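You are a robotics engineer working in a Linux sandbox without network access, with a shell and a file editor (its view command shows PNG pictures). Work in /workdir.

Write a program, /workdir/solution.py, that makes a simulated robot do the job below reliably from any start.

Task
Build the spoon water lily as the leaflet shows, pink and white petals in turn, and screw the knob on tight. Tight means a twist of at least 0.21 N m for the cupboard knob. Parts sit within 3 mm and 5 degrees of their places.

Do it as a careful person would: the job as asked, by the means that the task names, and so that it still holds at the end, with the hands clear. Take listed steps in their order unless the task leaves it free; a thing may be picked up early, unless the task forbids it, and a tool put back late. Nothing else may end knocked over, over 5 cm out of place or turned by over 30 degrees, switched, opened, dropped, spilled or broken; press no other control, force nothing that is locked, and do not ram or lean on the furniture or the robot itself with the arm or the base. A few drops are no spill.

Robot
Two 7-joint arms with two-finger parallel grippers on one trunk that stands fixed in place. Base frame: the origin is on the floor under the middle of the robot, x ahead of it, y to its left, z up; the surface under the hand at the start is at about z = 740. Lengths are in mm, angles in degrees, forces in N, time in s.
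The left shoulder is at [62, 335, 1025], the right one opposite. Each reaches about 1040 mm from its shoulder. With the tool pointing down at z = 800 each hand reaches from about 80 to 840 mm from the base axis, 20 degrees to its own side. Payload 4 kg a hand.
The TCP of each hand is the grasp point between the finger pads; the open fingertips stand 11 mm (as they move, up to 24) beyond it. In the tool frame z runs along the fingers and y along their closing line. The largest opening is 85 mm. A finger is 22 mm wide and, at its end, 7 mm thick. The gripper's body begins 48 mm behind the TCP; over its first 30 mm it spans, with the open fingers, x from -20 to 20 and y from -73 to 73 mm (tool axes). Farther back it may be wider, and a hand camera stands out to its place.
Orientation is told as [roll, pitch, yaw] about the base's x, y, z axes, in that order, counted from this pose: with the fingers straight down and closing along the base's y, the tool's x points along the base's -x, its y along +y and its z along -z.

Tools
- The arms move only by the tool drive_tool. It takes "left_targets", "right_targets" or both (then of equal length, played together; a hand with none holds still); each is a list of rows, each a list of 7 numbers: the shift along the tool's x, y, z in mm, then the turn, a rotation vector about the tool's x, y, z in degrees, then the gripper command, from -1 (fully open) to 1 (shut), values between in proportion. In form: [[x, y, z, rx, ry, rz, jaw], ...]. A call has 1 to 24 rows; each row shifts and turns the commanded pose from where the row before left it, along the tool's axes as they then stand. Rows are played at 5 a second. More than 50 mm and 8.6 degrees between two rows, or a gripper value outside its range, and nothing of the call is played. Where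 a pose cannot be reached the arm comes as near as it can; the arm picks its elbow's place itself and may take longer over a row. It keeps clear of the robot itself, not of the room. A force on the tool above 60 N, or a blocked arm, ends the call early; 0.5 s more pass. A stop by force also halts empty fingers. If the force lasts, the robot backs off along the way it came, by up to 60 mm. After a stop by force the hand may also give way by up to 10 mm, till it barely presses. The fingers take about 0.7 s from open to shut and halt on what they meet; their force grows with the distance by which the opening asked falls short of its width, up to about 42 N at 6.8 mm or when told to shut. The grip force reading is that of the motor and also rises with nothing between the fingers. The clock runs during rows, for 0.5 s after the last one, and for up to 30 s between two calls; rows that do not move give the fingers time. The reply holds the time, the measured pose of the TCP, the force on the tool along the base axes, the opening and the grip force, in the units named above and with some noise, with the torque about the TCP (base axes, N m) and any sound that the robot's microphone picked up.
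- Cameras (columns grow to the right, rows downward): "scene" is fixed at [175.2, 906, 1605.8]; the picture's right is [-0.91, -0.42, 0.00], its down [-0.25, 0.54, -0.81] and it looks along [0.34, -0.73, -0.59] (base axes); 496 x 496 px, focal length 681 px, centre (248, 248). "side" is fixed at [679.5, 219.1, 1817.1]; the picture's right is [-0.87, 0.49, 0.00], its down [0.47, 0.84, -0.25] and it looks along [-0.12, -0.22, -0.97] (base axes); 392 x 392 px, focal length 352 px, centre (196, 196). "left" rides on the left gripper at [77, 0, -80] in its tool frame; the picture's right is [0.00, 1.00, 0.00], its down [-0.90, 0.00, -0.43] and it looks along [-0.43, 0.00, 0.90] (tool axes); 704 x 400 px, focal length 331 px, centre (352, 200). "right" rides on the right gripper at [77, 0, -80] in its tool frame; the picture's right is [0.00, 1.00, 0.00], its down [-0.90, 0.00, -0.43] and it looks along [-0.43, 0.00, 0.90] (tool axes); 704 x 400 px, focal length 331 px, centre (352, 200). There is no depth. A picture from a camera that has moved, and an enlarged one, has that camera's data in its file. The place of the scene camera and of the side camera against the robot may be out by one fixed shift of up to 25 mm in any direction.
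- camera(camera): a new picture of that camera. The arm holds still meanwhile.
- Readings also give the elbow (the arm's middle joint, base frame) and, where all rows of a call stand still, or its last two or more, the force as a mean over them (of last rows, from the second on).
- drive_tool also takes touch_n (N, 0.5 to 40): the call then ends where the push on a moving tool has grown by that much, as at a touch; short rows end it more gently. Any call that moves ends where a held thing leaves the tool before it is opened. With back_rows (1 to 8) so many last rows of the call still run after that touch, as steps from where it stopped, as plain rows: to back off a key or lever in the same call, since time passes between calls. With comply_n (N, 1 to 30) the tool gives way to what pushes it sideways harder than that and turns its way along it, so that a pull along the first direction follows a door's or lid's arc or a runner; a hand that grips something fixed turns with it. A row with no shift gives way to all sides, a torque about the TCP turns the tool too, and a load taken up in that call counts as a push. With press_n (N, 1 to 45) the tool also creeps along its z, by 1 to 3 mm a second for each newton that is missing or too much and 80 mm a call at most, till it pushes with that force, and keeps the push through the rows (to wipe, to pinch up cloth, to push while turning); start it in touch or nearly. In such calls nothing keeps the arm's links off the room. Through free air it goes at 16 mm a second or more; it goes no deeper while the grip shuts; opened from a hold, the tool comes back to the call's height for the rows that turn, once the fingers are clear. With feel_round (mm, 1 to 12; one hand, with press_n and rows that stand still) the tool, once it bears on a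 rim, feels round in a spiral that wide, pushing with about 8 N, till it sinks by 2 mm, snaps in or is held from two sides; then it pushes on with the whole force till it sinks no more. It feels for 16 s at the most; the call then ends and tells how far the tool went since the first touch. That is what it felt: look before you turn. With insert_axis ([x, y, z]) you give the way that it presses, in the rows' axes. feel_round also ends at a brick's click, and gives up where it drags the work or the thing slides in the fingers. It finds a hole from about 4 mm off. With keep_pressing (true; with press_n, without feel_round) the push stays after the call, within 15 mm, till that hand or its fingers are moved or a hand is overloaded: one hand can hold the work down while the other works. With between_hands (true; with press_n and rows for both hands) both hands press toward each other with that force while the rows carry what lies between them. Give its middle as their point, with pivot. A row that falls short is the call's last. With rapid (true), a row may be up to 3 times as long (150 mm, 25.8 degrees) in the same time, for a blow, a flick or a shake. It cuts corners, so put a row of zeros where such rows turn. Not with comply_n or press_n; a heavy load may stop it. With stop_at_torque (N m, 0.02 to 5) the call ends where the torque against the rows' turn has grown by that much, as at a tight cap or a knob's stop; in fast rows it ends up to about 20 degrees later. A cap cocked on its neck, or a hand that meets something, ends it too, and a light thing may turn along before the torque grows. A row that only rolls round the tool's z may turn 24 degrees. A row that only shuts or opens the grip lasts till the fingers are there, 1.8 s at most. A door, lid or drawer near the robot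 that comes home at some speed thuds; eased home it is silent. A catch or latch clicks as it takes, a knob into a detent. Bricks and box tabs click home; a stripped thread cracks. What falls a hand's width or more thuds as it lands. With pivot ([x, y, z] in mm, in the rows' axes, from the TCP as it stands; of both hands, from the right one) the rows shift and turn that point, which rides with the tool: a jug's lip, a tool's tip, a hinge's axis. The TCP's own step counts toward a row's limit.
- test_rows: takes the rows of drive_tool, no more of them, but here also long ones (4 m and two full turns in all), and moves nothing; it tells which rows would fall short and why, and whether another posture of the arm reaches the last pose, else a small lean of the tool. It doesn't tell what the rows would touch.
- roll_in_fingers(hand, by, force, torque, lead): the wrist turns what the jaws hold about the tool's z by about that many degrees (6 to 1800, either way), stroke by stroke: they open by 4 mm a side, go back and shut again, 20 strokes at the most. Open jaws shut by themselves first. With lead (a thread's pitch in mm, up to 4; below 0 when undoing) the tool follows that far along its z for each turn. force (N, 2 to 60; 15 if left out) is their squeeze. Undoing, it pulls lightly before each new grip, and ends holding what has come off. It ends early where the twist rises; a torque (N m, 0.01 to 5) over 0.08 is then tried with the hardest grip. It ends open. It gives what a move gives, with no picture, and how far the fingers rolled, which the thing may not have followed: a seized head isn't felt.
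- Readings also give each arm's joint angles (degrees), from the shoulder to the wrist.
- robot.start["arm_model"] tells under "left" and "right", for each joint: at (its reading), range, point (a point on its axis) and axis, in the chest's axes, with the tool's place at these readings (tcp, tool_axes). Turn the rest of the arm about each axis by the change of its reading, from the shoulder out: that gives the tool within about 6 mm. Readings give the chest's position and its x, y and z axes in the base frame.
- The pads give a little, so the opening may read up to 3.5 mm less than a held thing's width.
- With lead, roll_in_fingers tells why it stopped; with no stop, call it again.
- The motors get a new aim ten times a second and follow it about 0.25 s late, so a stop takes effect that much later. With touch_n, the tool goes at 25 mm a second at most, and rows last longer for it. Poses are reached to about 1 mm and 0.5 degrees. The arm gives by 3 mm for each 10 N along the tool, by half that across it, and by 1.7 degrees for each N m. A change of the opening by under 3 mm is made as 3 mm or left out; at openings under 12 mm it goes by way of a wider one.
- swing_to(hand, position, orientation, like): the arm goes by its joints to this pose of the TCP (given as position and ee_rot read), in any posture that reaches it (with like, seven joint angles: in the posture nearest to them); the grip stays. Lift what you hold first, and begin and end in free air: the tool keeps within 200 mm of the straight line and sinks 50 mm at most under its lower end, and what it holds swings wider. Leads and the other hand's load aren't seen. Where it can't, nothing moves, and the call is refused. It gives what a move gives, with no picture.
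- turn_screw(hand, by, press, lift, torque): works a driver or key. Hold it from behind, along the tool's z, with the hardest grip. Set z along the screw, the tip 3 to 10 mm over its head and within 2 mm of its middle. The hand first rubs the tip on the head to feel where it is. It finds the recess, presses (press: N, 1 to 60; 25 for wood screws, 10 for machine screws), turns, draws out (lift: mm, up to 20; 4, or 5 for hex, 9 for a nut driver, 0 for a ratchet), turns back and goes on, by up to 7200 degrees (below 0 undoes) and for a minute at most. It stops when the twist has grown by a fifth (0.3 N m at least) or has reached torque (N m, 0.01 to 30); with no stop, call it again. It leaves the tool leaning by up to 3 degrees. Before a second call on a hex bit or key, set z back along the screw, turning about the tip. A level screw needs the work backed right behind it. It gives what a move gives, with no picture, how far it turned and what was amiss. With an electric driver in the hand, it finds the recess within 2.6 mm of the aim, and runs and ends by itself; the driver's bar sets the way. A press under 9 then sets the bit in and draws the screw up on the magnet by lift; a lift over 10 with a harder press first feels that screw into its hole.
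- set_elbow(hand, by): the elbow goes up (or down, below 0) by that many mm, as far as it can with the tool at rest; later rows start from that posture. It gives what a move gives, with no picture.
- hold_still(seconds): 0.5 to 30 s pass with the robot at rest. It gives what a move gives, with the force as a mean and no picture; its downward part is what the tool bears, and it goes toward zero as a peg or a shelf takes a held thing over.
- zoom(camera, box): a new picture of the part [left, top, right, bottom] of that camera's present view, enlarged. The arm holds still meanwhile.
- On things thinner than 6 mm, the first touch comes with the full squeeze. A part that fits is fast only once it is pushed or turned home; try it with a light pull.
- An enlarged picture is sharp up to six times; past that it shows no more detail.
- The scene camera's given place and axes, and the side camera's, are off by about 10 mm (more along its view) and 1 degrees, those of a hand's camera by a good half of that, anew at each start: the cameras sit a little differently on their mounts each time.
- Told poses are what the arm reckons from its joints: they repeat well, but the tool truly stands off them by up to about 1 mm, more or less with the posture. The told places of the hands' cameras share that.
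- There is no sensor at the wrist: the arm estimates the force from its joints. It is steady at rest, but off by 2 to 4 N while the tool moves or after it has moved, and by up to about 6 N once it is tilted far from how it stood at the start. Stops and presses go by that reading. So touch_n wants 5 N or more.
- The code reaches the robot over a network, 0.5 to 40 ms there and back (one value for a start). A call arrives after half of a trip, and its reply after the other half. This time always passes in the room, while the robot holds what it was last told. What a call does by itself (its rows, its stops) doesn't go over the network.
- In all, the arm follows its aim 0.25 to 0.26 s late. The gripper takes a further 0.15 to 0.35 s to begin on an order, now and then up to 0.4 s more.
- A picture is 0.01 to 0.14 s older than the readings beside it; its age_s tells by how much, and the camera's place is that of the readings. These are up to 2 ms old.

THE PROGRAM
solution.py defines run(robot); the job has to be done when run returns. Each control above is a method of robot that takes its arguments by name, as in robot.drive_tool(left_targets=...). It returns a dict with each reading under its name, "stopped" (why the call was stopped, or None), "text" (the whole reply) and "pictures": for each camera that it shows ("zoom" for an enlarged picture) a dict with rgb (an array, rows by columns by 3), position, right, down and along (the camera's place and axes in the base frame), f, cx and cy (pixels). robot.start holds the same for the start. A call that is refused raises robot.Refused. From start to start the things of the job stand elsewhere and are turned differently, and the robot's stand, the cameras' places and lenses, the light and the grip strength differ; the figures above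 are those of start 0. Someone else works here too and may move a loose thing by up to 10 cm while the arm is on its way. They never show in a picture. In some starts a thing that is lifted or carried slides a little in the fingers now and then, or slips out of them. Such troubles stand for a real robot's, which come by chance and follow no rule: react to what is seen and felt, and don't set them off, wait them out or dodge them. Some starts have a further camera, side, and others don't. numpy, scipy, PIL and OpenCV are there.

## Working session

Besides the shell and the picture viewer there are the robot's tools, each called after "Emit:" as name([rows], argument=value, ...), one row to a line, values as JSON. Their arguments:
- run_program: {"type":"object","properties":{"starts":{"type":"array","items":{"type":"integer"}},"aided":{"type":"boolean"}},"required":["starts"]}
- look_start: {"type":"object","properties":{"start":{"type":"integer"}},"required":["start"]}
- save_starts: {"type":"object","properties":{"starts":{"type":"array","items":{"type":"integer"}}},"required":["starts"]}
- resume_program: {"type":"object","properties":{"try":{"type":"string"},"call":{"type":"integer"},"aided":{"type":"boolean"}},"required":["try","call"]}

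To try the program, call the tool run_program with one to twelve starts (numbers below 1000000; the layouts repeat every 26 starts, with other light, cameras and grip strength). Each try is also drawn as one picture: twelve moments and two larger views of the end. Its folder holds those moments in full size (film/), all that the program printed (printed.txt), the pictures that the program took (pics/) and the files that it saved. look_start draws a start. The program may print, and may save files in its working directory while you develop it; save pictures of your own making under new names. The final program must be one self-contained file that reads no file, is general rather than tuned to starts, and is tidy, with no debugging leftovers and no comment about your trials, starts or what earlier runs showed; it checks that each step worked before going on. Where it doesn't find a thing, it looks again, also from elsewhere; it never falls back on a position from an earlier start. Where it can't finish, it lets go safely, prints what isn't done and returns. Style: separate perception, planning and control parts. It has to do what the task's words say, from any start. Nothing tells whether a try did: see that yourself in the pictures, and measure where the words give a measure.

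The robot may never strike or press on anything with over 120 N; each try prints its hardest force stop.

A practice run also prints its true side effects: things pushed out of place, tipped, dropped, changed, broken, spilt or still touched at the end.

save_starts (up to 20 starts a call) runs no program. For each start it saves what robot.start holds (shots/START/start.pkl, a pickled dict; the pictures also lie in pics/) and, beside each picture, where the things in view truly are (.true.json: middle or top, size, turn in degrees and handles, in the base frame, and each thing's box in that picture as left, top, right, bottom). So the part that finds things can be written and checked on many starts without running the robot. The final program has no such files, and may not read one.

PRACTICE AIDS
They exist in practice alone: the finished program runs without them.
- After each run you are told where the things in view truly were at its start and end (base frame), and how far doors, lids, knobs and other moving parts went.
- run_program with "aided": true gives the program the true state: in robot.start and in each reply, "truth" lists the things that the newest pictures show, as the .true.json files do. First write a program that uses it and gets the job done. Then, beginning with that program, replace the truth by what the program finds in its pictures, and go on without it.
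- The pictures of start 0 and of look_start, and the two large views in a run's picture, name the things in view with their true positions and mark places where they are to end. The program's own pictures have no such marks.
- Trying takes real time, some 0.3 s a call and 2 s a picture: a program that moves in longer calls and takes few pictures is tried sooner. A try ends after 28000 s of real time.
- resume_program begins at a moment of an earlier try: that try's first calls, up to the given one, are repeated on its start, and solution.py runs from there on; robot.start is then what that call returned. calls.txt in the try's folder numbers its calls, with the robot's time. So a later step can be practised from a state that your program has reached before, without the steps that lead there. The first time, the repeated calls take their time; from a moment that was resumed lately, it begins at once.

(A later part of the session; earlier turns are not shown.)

View /workdir/v/m.png

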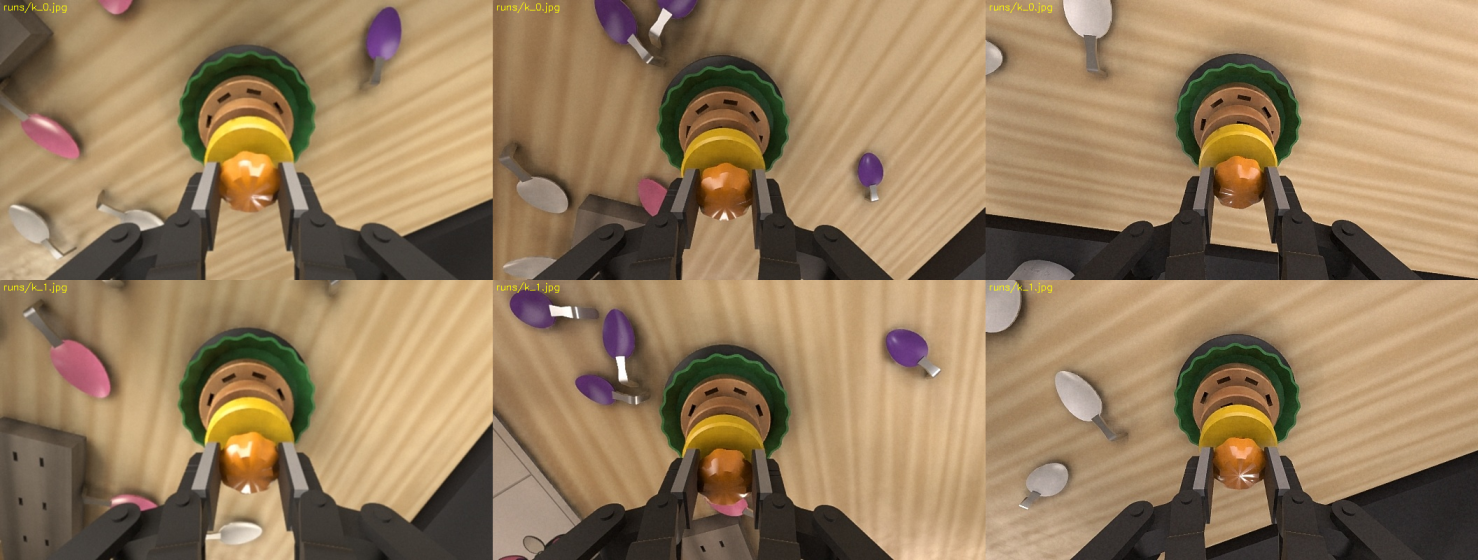

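```bash
cd /workdir; ls; wc -l src/*.py; cat build.py
```

```text
build.py
c4.py
c5.py
c6.py
c7.py
c8.py
c9.py
cal1.py
cal2.py
cal3.py
col1.py
dev.py
e1.py
e2.py
ed.py
ex1.py
ex10.py
ex11.py
ex12.py
ex13.py
ex14.py
ex15.py
ex16.py
ex2.py
ex3.py
ex4.py
ex5.py
ex5lib.py
ex6.py
ex7.py
ex8.py
ex9.py
exb.py
exlib.py
grip1.py
hooks.py
lg.py
m1.py
m2.py
m3.py
m4.py
m5.py
m6.py
mont.py
p0.py
p1.py
p2.py
p3.py
pics
q1.py
q2.py
q3.py
q4.py
runs
s1.py
s2.py
s3.py
s4.py
s5.py
s6.py
s7.py
s8.py
s9.py
shape1.py
shape2.py
shape3.py
shape4.py
shots
showlog.py
sk.py
solution.py
src
st.py
start0
sv.py
t1.py
t2.py
truth.py
u1.py
u2.py
u3.py
v
wm.py
x1.py
   189 src/a_geometry.py
   144 src/b_models.py
   226 src/c_fit.py
   321 src/d_find.py
    87 src/d_world.py
    92 src/e_arm.py
   478 src/f_plan.py
    81 src/f_route.py
   143 src/g_hand.py
   435 src/h_skills.py
   122 src/i_job.py
  2318 total
import sys,glob,pickle,base64,zlib,re
src=''.join(open(f).read() for f in sorted(glob.glob('/workdir/src/*.py')))
extra=''
st=[a for a in sys.argv[1:] if a.endswith('.pkl')]
if len(sys.argv)>1:
    blob=None
    if st:
        S=pickle.load(open(st[0],'rb')); S['calls']=int(re.findall(r'state_(\d+)',st[0])[0])
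        blob=base64.b64encode(zlib.compress(pickle.dumps(S))).decode()
    extra=f'\n\n_RESUME={blob!r}\n'
open('/workdir/solution.py','w').write(src+extra+''.join('\n\n'+open(f).read() for f in sys.argv[1:] if f.endswith('.py')))
compile(open('/workdir/solution.py').read(),'s','exec')
```

```bash
cd /workdir; cat src/h_skills.py
```

```text
# ======================================================================================
# Control: getting about and looking round
# ======================================================================================

class Mover:
    """Moves one hand at a time over the table; the other one waits at its side."""

    # for each hand: y of the camera, and y of the middle of its picture
    STATIONS = {"right": ((-390, -465), (-220, -240), (-40, -40)), "left": ((470, 520), (280, 295), (100, 100))}
    # height, yaw, and the angles aside and up at which a thing shows
    ORBIT = ((245, 90, 0, 0), (245, 80, 28, 12), (420, 0, 0, 15), (245, 0, 28, 12), (245, 0, -28, 12),
             (245, -75, 0, 15))

    def __init__(self, robot):
        readings, self.world = dict(robot.start), World()
        self.hands = {name: Hand(robot, name, readings, self.world.ground) for name in PARKED}
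        self.hand = self.hands["left"]
        self.planner = Planner(self.world, {name: hand.arm for name, hand in self.hands.items()})

    def router(self):
        body = hand_points(round(self.hand.opening), True)
        if self.world.held:
            body = np.vstack([body, self.world.held.points])
        return Router(self.hand.arm, body, self.planner.heights())

    def rise(self):
        """Lifts the hand to cruising height."""
        top = self.router().overhead([self.hand.pose])
        self.hand.move(top[0] if top else raised(self.hand.pose, 60))

    def travel(self, *path):
        """Brings the hand to cruising height over the beginning of a path."""
        self.rise()
        router = self.router()
        top = router.overhead(path)
        postures = top and router.swings(self.hand.posture, top[1])
        expect(postures, "the arm finds no way there")
        for posture in postures[:-1]:
            self.hand.swing(posture)
        self.hand.swing(postures[-1], top[0])

    def lower(self, tool):
        self.hand.move(tool, pace=10, touch_n=14)

    def go_to_best(self, tools, costs=0.0):
        """Goes to the best of some poses in the free air; returns whether it reaches any."""
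        tool = self.router().nearest(tools, self.hand.posture, costs)
        if tool is not None:
            self.travel(tool)
        return tool is not None

    def park(self):
        place_at_side = shift(PARKED[self.hand.name])
        if np.linalg.norm((place_at_side - self.hand.pose)[:3, 3]) > 10:
            tools = [place_at_side @ turn(Z, yaw) @ TOOL_DOWN for yaw in (90 * self.hand.side, 180)]
            expect(self.go_to_best(tools), "the hand can't be parked")

    def use(self, name):
        if name != self.hand.name:
            self.park()
            self.hand = self.hands[name]

    def station_view(self, y, middle):
        camera = camera_pose([520, y, TABLE + 410], [600, middle, TABLE], self.hand.side * Y)
        self.travel(camera @ inverse(CAMERA_MOUNT))
        return self.hand.look_sharply()

    def calibrate(self):
        """Measures where the camera sits on the hand, by looking at one thing with the wrist turned many ways."""
        def awkwardness(thing):
            return (np.linalg.norm(thing.centre[:2] - [540, 200 * self.hand.side]) / 800 - thing.score
                    + sum(same_place(thing, other) for other in tried) + (tilt_of(thing.pose) > 90))

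        tried = []
        for station in self.STATIONS[self.hand.name][1:] * 2:
            view = self.station_view(*station)
            found = [thing for thing, _ in sightings(view, ["pink spoon", "teaspoon", "large hub", "small hub"], [])]
            if found:
                tried.append(min(found, key=awkwardness))
                if self.calibrate_on(tried[-1]):
                    return
        raise Setback(f"the {self.hand.name} camera could not be calibrated")

    def calibrate_on(self, thing):
        hand, marks, miss = self.hand, [], np.inf
        for height, yaw, aside, up in self.ORBIT:
            if self.go_to_best([looking_down(thing.centre, height, hand.side * yaw - 90, hand.side * aside, up)]):
                view = hand.look(thing.points, 25)
                guesses = [shift(offset) @ thing.pose for offset in corners((-10, 0, 10), (-10, 0, 10), [0])]
                fit = best_fit(thing.solid, guesses, [view], [8, 8, 8, 2, 2, 4], (3, 1.5, 0.8, 0.4, 0.3))
                if fit.score > FOUND:
                    seen = inverse(view.camera) @ fit.pose
                    marks.append((view.tool, place(seen, centre_of(thing.kind))))
                    hand.mount, miss = fit_mount(marks)
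                    thing.pose = view.tool @ hand.mount @ seen
        if len(marks) < len(self.ORBIT) - 1 or miss > 0.7:
            hand.mount = CAMERA_MOUNT
        return hand.mount is not CAMERA_MOUNT

    def survey(self):
        views = []
        for name, stations in self.STATIONS.items():
            self.use(name)
            self.rise()
            self.hand.grip(WIDEST)
            if self.hand.mount is CAMERA_MOUNT:
                self.calibrate()
            views += [self.station_view(*station) for station in stations]
        self.world.survey(views)

    def view_over(self, point, height=290.0, side=None):
        """A sharp view of a point from about straight above, or from a side; None if there is none."""
        self.rise()
        if not self.world.held:
            self.hand.grip(WIDEST)
        inward = unit((self.hand.arm.shoulder - point) * [1, 1, 0])
        top = point + height * Z + (0 if side is None else place(turn(Z, side), 0.45 * height * X))
        options = list(itertools.product((0, 60, 120, 200), range(0, 360, 45)))
        tools = [camera_pose(top + back * inward, point, turn(Z, yaw)[:3, 0]) @ turn(X, -10) @ inverse(CAMERA_MOUNT)
                 for back, yaw in options]
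        return self.hand.look_sharply() if self.go_to_best(tools, np.array(options)[:, 0] / 200) else None

    def look_over(self, point, height=290.0, sides=(90, -90)):
        """Brings what is known of a place up to date, with the hand on its side of the table."""
        if not self.world.held and point[1] * self.hand.side < -150:
            self.use("left" if point[1] > 0 else "right")
        views = [self.view_over(point, height, side) for side in sides]
        if any(views):
            self.world.review([view for view in views if view])

    def load(self):
        """The held thing as something that may stand before the lens."""
        held = self.world.held
        return [(held.solid, self.hand.pose @ held.pose)] if held else []

    def find_lily(self):
        for side in (None, 180, 90, -90):
            view = self.view_over(self.world.crown.centre, 330, side)
            if view and self.world.follow_lily([view], self.load()):
                return
        raise Setback("the lily is nowhere to be seen")


# ======================================================================================
# Control: taking parts, building them in and putting them down
# ======================================================================================

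class Handler(Mover):
    HOVER, NEAR = 35.0, 13.0
    TIGHT = 0.21                # N m

    def __init__(self, robot):
        super().__init__(robot)
        self.grasp = None
        self.firm = False       # whether the present hold is good for building the thing in
        self.gripped = None     # how the held thing sat in the fingers when it last slid or was taken
        self.aim = None         # the tool's pose for the grasp or the seat at hand
        self.lost_at = None     # where a thing was last known to be
        self.twist = 0.0        # what the knob has been tightened with

    def obstacles(self, *without):
        """All that may hide something from the camera at present."""
        return as_obstacles(self.world.others(*without)) + ([] if self.world.held in without else self.load())

    def lose(self, thing, why):
        self.lost_at = thing.centre
        self.world.loose.remove(thing)
        raise Setback(f"the {thing.kind} {why}")

    def reach_for(self, pick):
        """Brings the fingertips to just before a thing."""
        self.use(pick.hand)
        hand, world, thing, grasp = self.hand, self.world, pick.thing, pick.grasp
        planned, self.aim = self.planner.pick_cost(hand.name, thing, grasp), thing.pose @ grasp.tool
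        self.rise()
        hand.grip(grasp.opening)
        self.travel(raised(thing.pose @ grasp.tool, self.HOVER), thing.pose @ grasp.tool)
        self.lost_at = thing.centre
        world.review([hand.look()])
        expect(thing in world.loose, f"the {thing.kind} is no longer where it was")
        self.close_in(thing, grasp)
        expect(self.planner.pick_cost(hand.name, thing, grasp) < max(planned + 1, Planner.DETOUR),
               f"there is less room round the {thing.kind} than it seemed")
        hand.settle(grasp.backed(thing.pose @ grasp.tool, 8), fingertip(grasp.width) * Z)

    def seize(self, pick):
        self.reach_for(pick)
        hand, thing, grasp = self.hand, pick.thing, pick.grasp
        hand.line(thing.pose @ grasp.tool, pace=2, still=1, touch_n=7)
        if np.linalg.norm((hand.pose - thing.pose @ grasp.tool)[:3, 3]) > 2.5:
            self.lose(thing, "can't be reached: the fingers met something")
        hand.grip(0)
        if not -6 < hand.opening - grasp.width < 2.5 or hand.opening < 1.5:
            hand.grip(grasp.opening)
            hand.move(grasp.backed(hand.pose, self.NEAR))
            self.lose(thing, "is not between the fingers as it should be")
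        self.world.loose.remove(thing)

    def take(self, pick):
        self.seize(pick)
        self.grasp, self.firm, self.gripped = pick.grasp, pick.grasp.firm, inverse(self.hand.pose) @ pick.thing.pose
        self.world.held, self.lost_at = Thing(pick.thing.kind, self.gripped), None
        self.hand.move(raised(self.hand.pose, self.HOVER), pace=15)
        self.aim = None
        self.check_hold()

    def drag(self, pick):
        """Pulls a thing over the table: the stand by its rod, a spoon with the shut fingers' tips on its bowl."""
        if pick.thing.kind == "stand":
            self.seize(pick)
            self.hand.line(shift(pick.pull) @ self.hand.pose, pace=3, still=2)
            self.hand.grip(pick.grasp.opening)
        else:
            self.reach_for(pick)
            self.hand.line(raised(pick.thing.pose @ pick.grasp.tool, -16), pace=2, touch_n=6)
            self.world.loose.remove(pick.thing)
            self.hand.line(shift(pick.pull) @ self.hand.pose, pace=4, press_n=6, insert_axis=self.hand.downward)
        self.lost_at = pick.thing.centre + pick.pull
        self.hand.move(raised(self.hand.pose, 2 * self.HOVER if pick.grasp.width else self.HOVER), pace=10)

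    def close_in(self, thing, grasp):
        """Comes down to just before a thing, measuring it on the way."""
        self.lower(raised(grasp.backed(thing.pose @ grasp.tool, self.NEAR), self.HOVER - self.NEAR))
        views = [self.hand.look(thing.points, 10)]
        seen = refit_lying(thing, views[0], views, (2, 1, 0.5, 0.3), self.world.others(thing))
        if seen.score < FOUND:
            self.lose(thing, "is no longer where it was")
        if "spoon" in thing.kind and gap_between(thing, seen.pose) > 8 and (
                grasp.width or np.linalg.norm(seen.centre - thing.centre) > 6):
            thing.pose = seen.pose
            raise Setback(f"the {thing.kind} lies otherwise than it seemed")
        if not grasp.width:
            thing.pose = shift(seen.centre - thing.centre) @ thing.pose
            return self.lower(grasp.backed(thing.pose @ grasp.tool, self.NEAR))
        thing.pose = seen.pose if "spoon" in thing.kind else shift((seen.pose - thing.pose)[:3, 3]) @ thing.pose
        self.lower(grasp.backed(thing.pose @ grasp.tool, self.NEAR))
        views.append(self.hand.look(thing.points))
        if fit_solid(thing.solid, thing.pose, views[1:], lying_slack(thing.kind, 1), (1, 0.5),
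                     self.obstacles(thing)).score < 0.35:
            self.lose(thing, "is no longer where it was")
        thing.pose = fit_solid(thing.solid, thing.pose, views, lying_slack(thing.kind, 1.5), (1.5, 0.7, 0.4, 0.3),
                               self.obstacles(thing)).pose

    def check_hold(self):
        """Measures how the held thing sits in the fingers. If it has slid and little of it shows,
        the hold is no longer trusted."""
        hand, held = self.hand, self.world.held
        views, others = [hand.look(place(hand.pose, held.points), 8)], self.obstacles(held)
        expect(self.is_holding(), f"the {held.kind} has slipped out")
        slack, blurs = [1, 1, 1, 3, 3, 3] if "spoon" in held.kind else [2, 2, 2, 3, 4, 3], (2, 1, 0.5, 0.3)
        fit = fit_solid(held.solid, hand.pose @ self.gripped, views, slack, blurs, others)
        if fit.score < 0.6:
            tips = shift(0, 0, fingertip(self.grasp.width) - 3)
            guesses = [hand.pose @ shift(x, 0, z) @ tips @ turn(Y, angle) @ inverse(tips) @ self.gripped
                       for x, z, angle in itertools.product((-5, 0, 5), (-5, 0, 5), range(-24, 25, 12))]
            other = best_fit(held.solid, guesses, views, [2, 2, 2, 3, 4, 3], blurs, others)
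            fit = other if other.score > fit.score + 0.15 and other.count > 0.75 * fit.count else fit
        held.pose = inverse(hand.pose) @ fit.pose
        slid = gap_between(held, self.gripped)
        if fit.score < 0.45 or (slid > 5 and fit.count < 60):
            self.firm = False
        elif slid > 2.5 and fit.count >= 60:
            self.gripped = held.pose

    def is_holding(self):
        return self.hand.opening > max(self.grasp.width - 7, 1.0)

    def tool_for(self, seat, height=0.0):
        return raised(seat.pose, height) @ inverse(self.world.held.pose)

    def height_over(self, seat):
        return (self.hand.pose @ self.world.held.pose - seat.pose)[2, 3]

    def choose_seat(self, seats):
        return self.planner.best_seat(self.hand.name, self.world.held, self.grasp.width, seats)

    def let_go(self, rise):
        """Opens the fingers and backs away; returns the thing at the place where it was left."""
        hand, thing = self.hand, Thing(self.world.held.kind, self.hand.pose @ self.world.held.pose)
        hand.grip(max(self.grasp.width + 6, 14))
        self.world.held, self.lost_at = None, thing.centre
        hand.move(self.grasp.backed(hand.pose, self.NEAR), pace=5)
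        hand.move(raised(hand.pose, rise - self.NEAR), pace=15)
        return thing

    def put_down(self, wanted):
        """Lays the held thing on a free spot, so that it can be taken anew for a wanted seat."""
        kind = self.world.held.kind
        seat = next(filter(None, map(self.choose_seat, self.planner.resting_seats(kind, wanted))), None)
        expect(seat, f"there is no place to put the {kind} down")
        self.travel(self.tool_for(seat, seat.rise), self.tool_for(seat))
        self.lower(self.tool_for(seat, seat.rise))
        self.check_hold()
        if not self.hand.line(self.tool_for(seat, 10), pace=5, touch_n=10):
            self.hand.line(self.tool_for(seat, 0.3), pace=2, still=1, touch_n=6)
        self.let_go(self.HOVER)

    def peek(self, seat):
        """Looks past the held thing at the place where it is to go in."""
        hand, base, router = self.hand, seat.base, self.router()
        top = router.overhead([self.tool_for(seat, seat.rise), self.tool_for(seat)])
        expect(top, "the arm finds no way to the lily")
        mouth = place(seat.pose, ring(5, seat.entry, 8))
        body = place(base.pose, base.solid.pieces[0].points[::3]) + 3 * Z
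        offsets = np.vstack([np.zeros(3), *(ring(radius, 0, 8) for radius in (30, 55, 80))])
        costs = []
        for offset in offsets:
            view = hand.view_from(hand.lens, shift(offset) @ top[0])
            others = [(self.world.held.solid, view.tool @ self.world.held.pose)]
            costs.append(np.linalg.norm(offset) / 150 - 2 * view.shows(body, others, 3).mean()
                         - 2 * view.shows(mouth, others + as_obstacles(self.world.built("large hub", "small hub")), -0.5).mean())
        expect(self.go_to_best([shift(offset) @ top[0] for offset in offsets], np.array(costs)),
               "the arm finds no way to the lily")
        view = hand.look(base.points, 10)
        self.measure_base(base, [view], 3.0)

    def measure_base(self, base, views, doubt):
        slack = doubt * np.array([1, 1, 0.3, 0.05, 0.05, 1.5])
        fit = fit_solid(base.solid, base.pose, views, slack, (doubt, 1, 0.5, 0.3), self.obstacles(base))
        if fit.score < 0.45:
            self.find_lily()
            raise Setback(f"the {base.kind} is not where it was")
        self.world.move_lily(base, fit.pose)

    def seat_now(self, slots):
        """The best seat for the held part, rather in one of these slots."""
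        seats = seats_for(self.world.held.kind, self.world)
        for seat in seats:
            seat.cost = 0.0 if seat.slot in slots else 3.0
        return self.choose_seat(seats)

    def build_in(self, wanted):
        """Puts the held part into the lily; returns whether it can be brought there as it is held."""
        slots = [seat.slot for seat in wanted]
        seat = self.seat_now(slots)
        if seat:
            self.peek(seat)
            self.check_hold()
            seat = self.seat_now([seat.slot])
        if not seat or not self.firm or (self.world.held.kind == "knob" and not self.holds_squarely()):
            return False
        self.aim = self.tool_for(seat)
        self.approach(seat)
        seat = self.insert(seat)
        if self.world.held.kind == "knob":
            seat = self.screw_on(seat)
        self.confirm(self.let_go(self.HOVER), seat)
        return True

    def holds_squarely(self):
        """Whether the held part's axis is that of the tool."""
        pose = self.world.held.pose
        return abs(pose[0, 3]) < 1.5 and abs(pose[0, 2]) < np.sin(np.radians(4))

    def approach(self, seat):
        hover = self.tool_for(seat, seat.rise)
        top = self.router().overhead([hover, self.tool_for(seat)])
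        expect(top, "the arm finds no way to the lily")
        if np.linalg.norm(rotation_vector(inverse(self.hand.pose) @ top[0])) < 15:
            self.hand.move(top[0], pace=20)
        else:
            self.travel(hover, self.tool_for(seat))
        self.lower(hover)

    def insert(self, seat):
        """Brings the held part down into its seat; returns that seat as last measured."""
        hand, held, base = self.hand, self.world.held, seat.base
        for attempt in range(3):
            self.check_hold()
            expect(self.firm, f"the {held.kind} has slid in the fingers")
            if seat.slot is not None:
                self.measure_base(base, [hand.look(base.points)], 1.0)
                seat = slot_seat(base, seat.slot)
            hand.move(self.tool_for(seat, seat.entry + 3), pace=10, touch_n=10)
            hand.settle(self.tool_for(seat, seat.entry + 3), held.pose[:3, 3])
            hand.line(self.tool_for(seat, -4), pace=3, touch_n=7)
            expect(self.is_holding(), f"the {held.kind} has slipped out")
            if attempt and self.height_over(seat) > 1.5:
                hand.play([[0] * 6] * 5, press_n=8, feel_round=3, insert_axis=hand.downward)
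            if self.height_over(seat) < 1.5:
                return seat
            hand.move(raised(hand.pose, seat.rise - self.height_over(seat)), pace=8)
        self.firm = False
        raise Setback(f"the {held.kind} does not go in")

    def confirm(self, thing, seat):
        """Checks that a part has stayed in its seat, if need be from other sides as well."""
        turns, enough = (0, 15, 30) if thing.kind == "knob" else (0,), 0.68 if "spoon" in thing.kind else FOUND
        views = [self.hand.look(thing.points)]
        for side in (None, 90, -90):
            fit = best_fit(thing.solid, [seat.pose @ turn(Z, angle) for angle in turns], views[-2:],
                           [1.5, 1.5, 1.5, 2, 3, 3 * len(turns)], (2, 1, 0.5, 0.3), self.obstacles())
            off = inverse(seat.pose) @ fit.pose
            if fit.score > enough and np.linalg.norm(off[:3, 3]) < 3 and tilt_of(off) < 6:
                thing.pose = fit.pose if seat.slot is not None else seat.pose @ turn(Z, heading(off[:, 0]))
                self.world.lily.append(thing)
                self.aim = self.lost_at = None
                return
            views.append(self.view_over(thing.centre, 220, side) or views[-1])
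        if fit.score > enough and thing.kind != "knob":
            self.world.loose.append(Thing(thing.kind, fit.pose))
        raise Setback(f"the {thing.kind} does not sit in its place")

    def screw_on(self, seat):
        """Turns the knob down till it is tight; returns the seat that it should then be in."""
        hand, square = self.hand, self.hand.pose
        for _ in range(3):
            for _ in range(5):
                if hand.roll(by=1800, force=15, torque=0.3, lead=1.0):
                    break
            rolled = rotation_vector(inverse(square) @ hand.pose)[2]
            hand.move(hand.pose @ turn(Z, -45 * np.ceil(rolled / 45) - 12))
            self.twist = self.tighten()
            if self.twist > self.TIGHT + 0.07:
                break
        return Seat(raised(seat.pose, -KNOB_TRAVEL), 0.0)

    def tighten(self):
        """Turns the knob on in small steps with the hardest grip; returns the twist that it then bears.
        The wrist's reading is rough, so it is averaged and set against that of the same steps in the free air."""
        def step():
            hand.play([[0, 0, 0, 0, 0, 1.5]] + [[0] * 6] * 3)
            return hand.twist

        hand = self.hand
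        free = np.mean([step() for _ in range(8)])
        hand.grip(0)
        expect(self.is_holding(), "the knob has come off")
        twists = []
        while len(twists) < 6 or (np.mean(twists[-6:]) < self.TIGHT + 0.09 and len(twists) < 26):
            twists.append(free - step())
        hand.grip(self.grasp.opening)
        return np.mean(twists[-6:])
```

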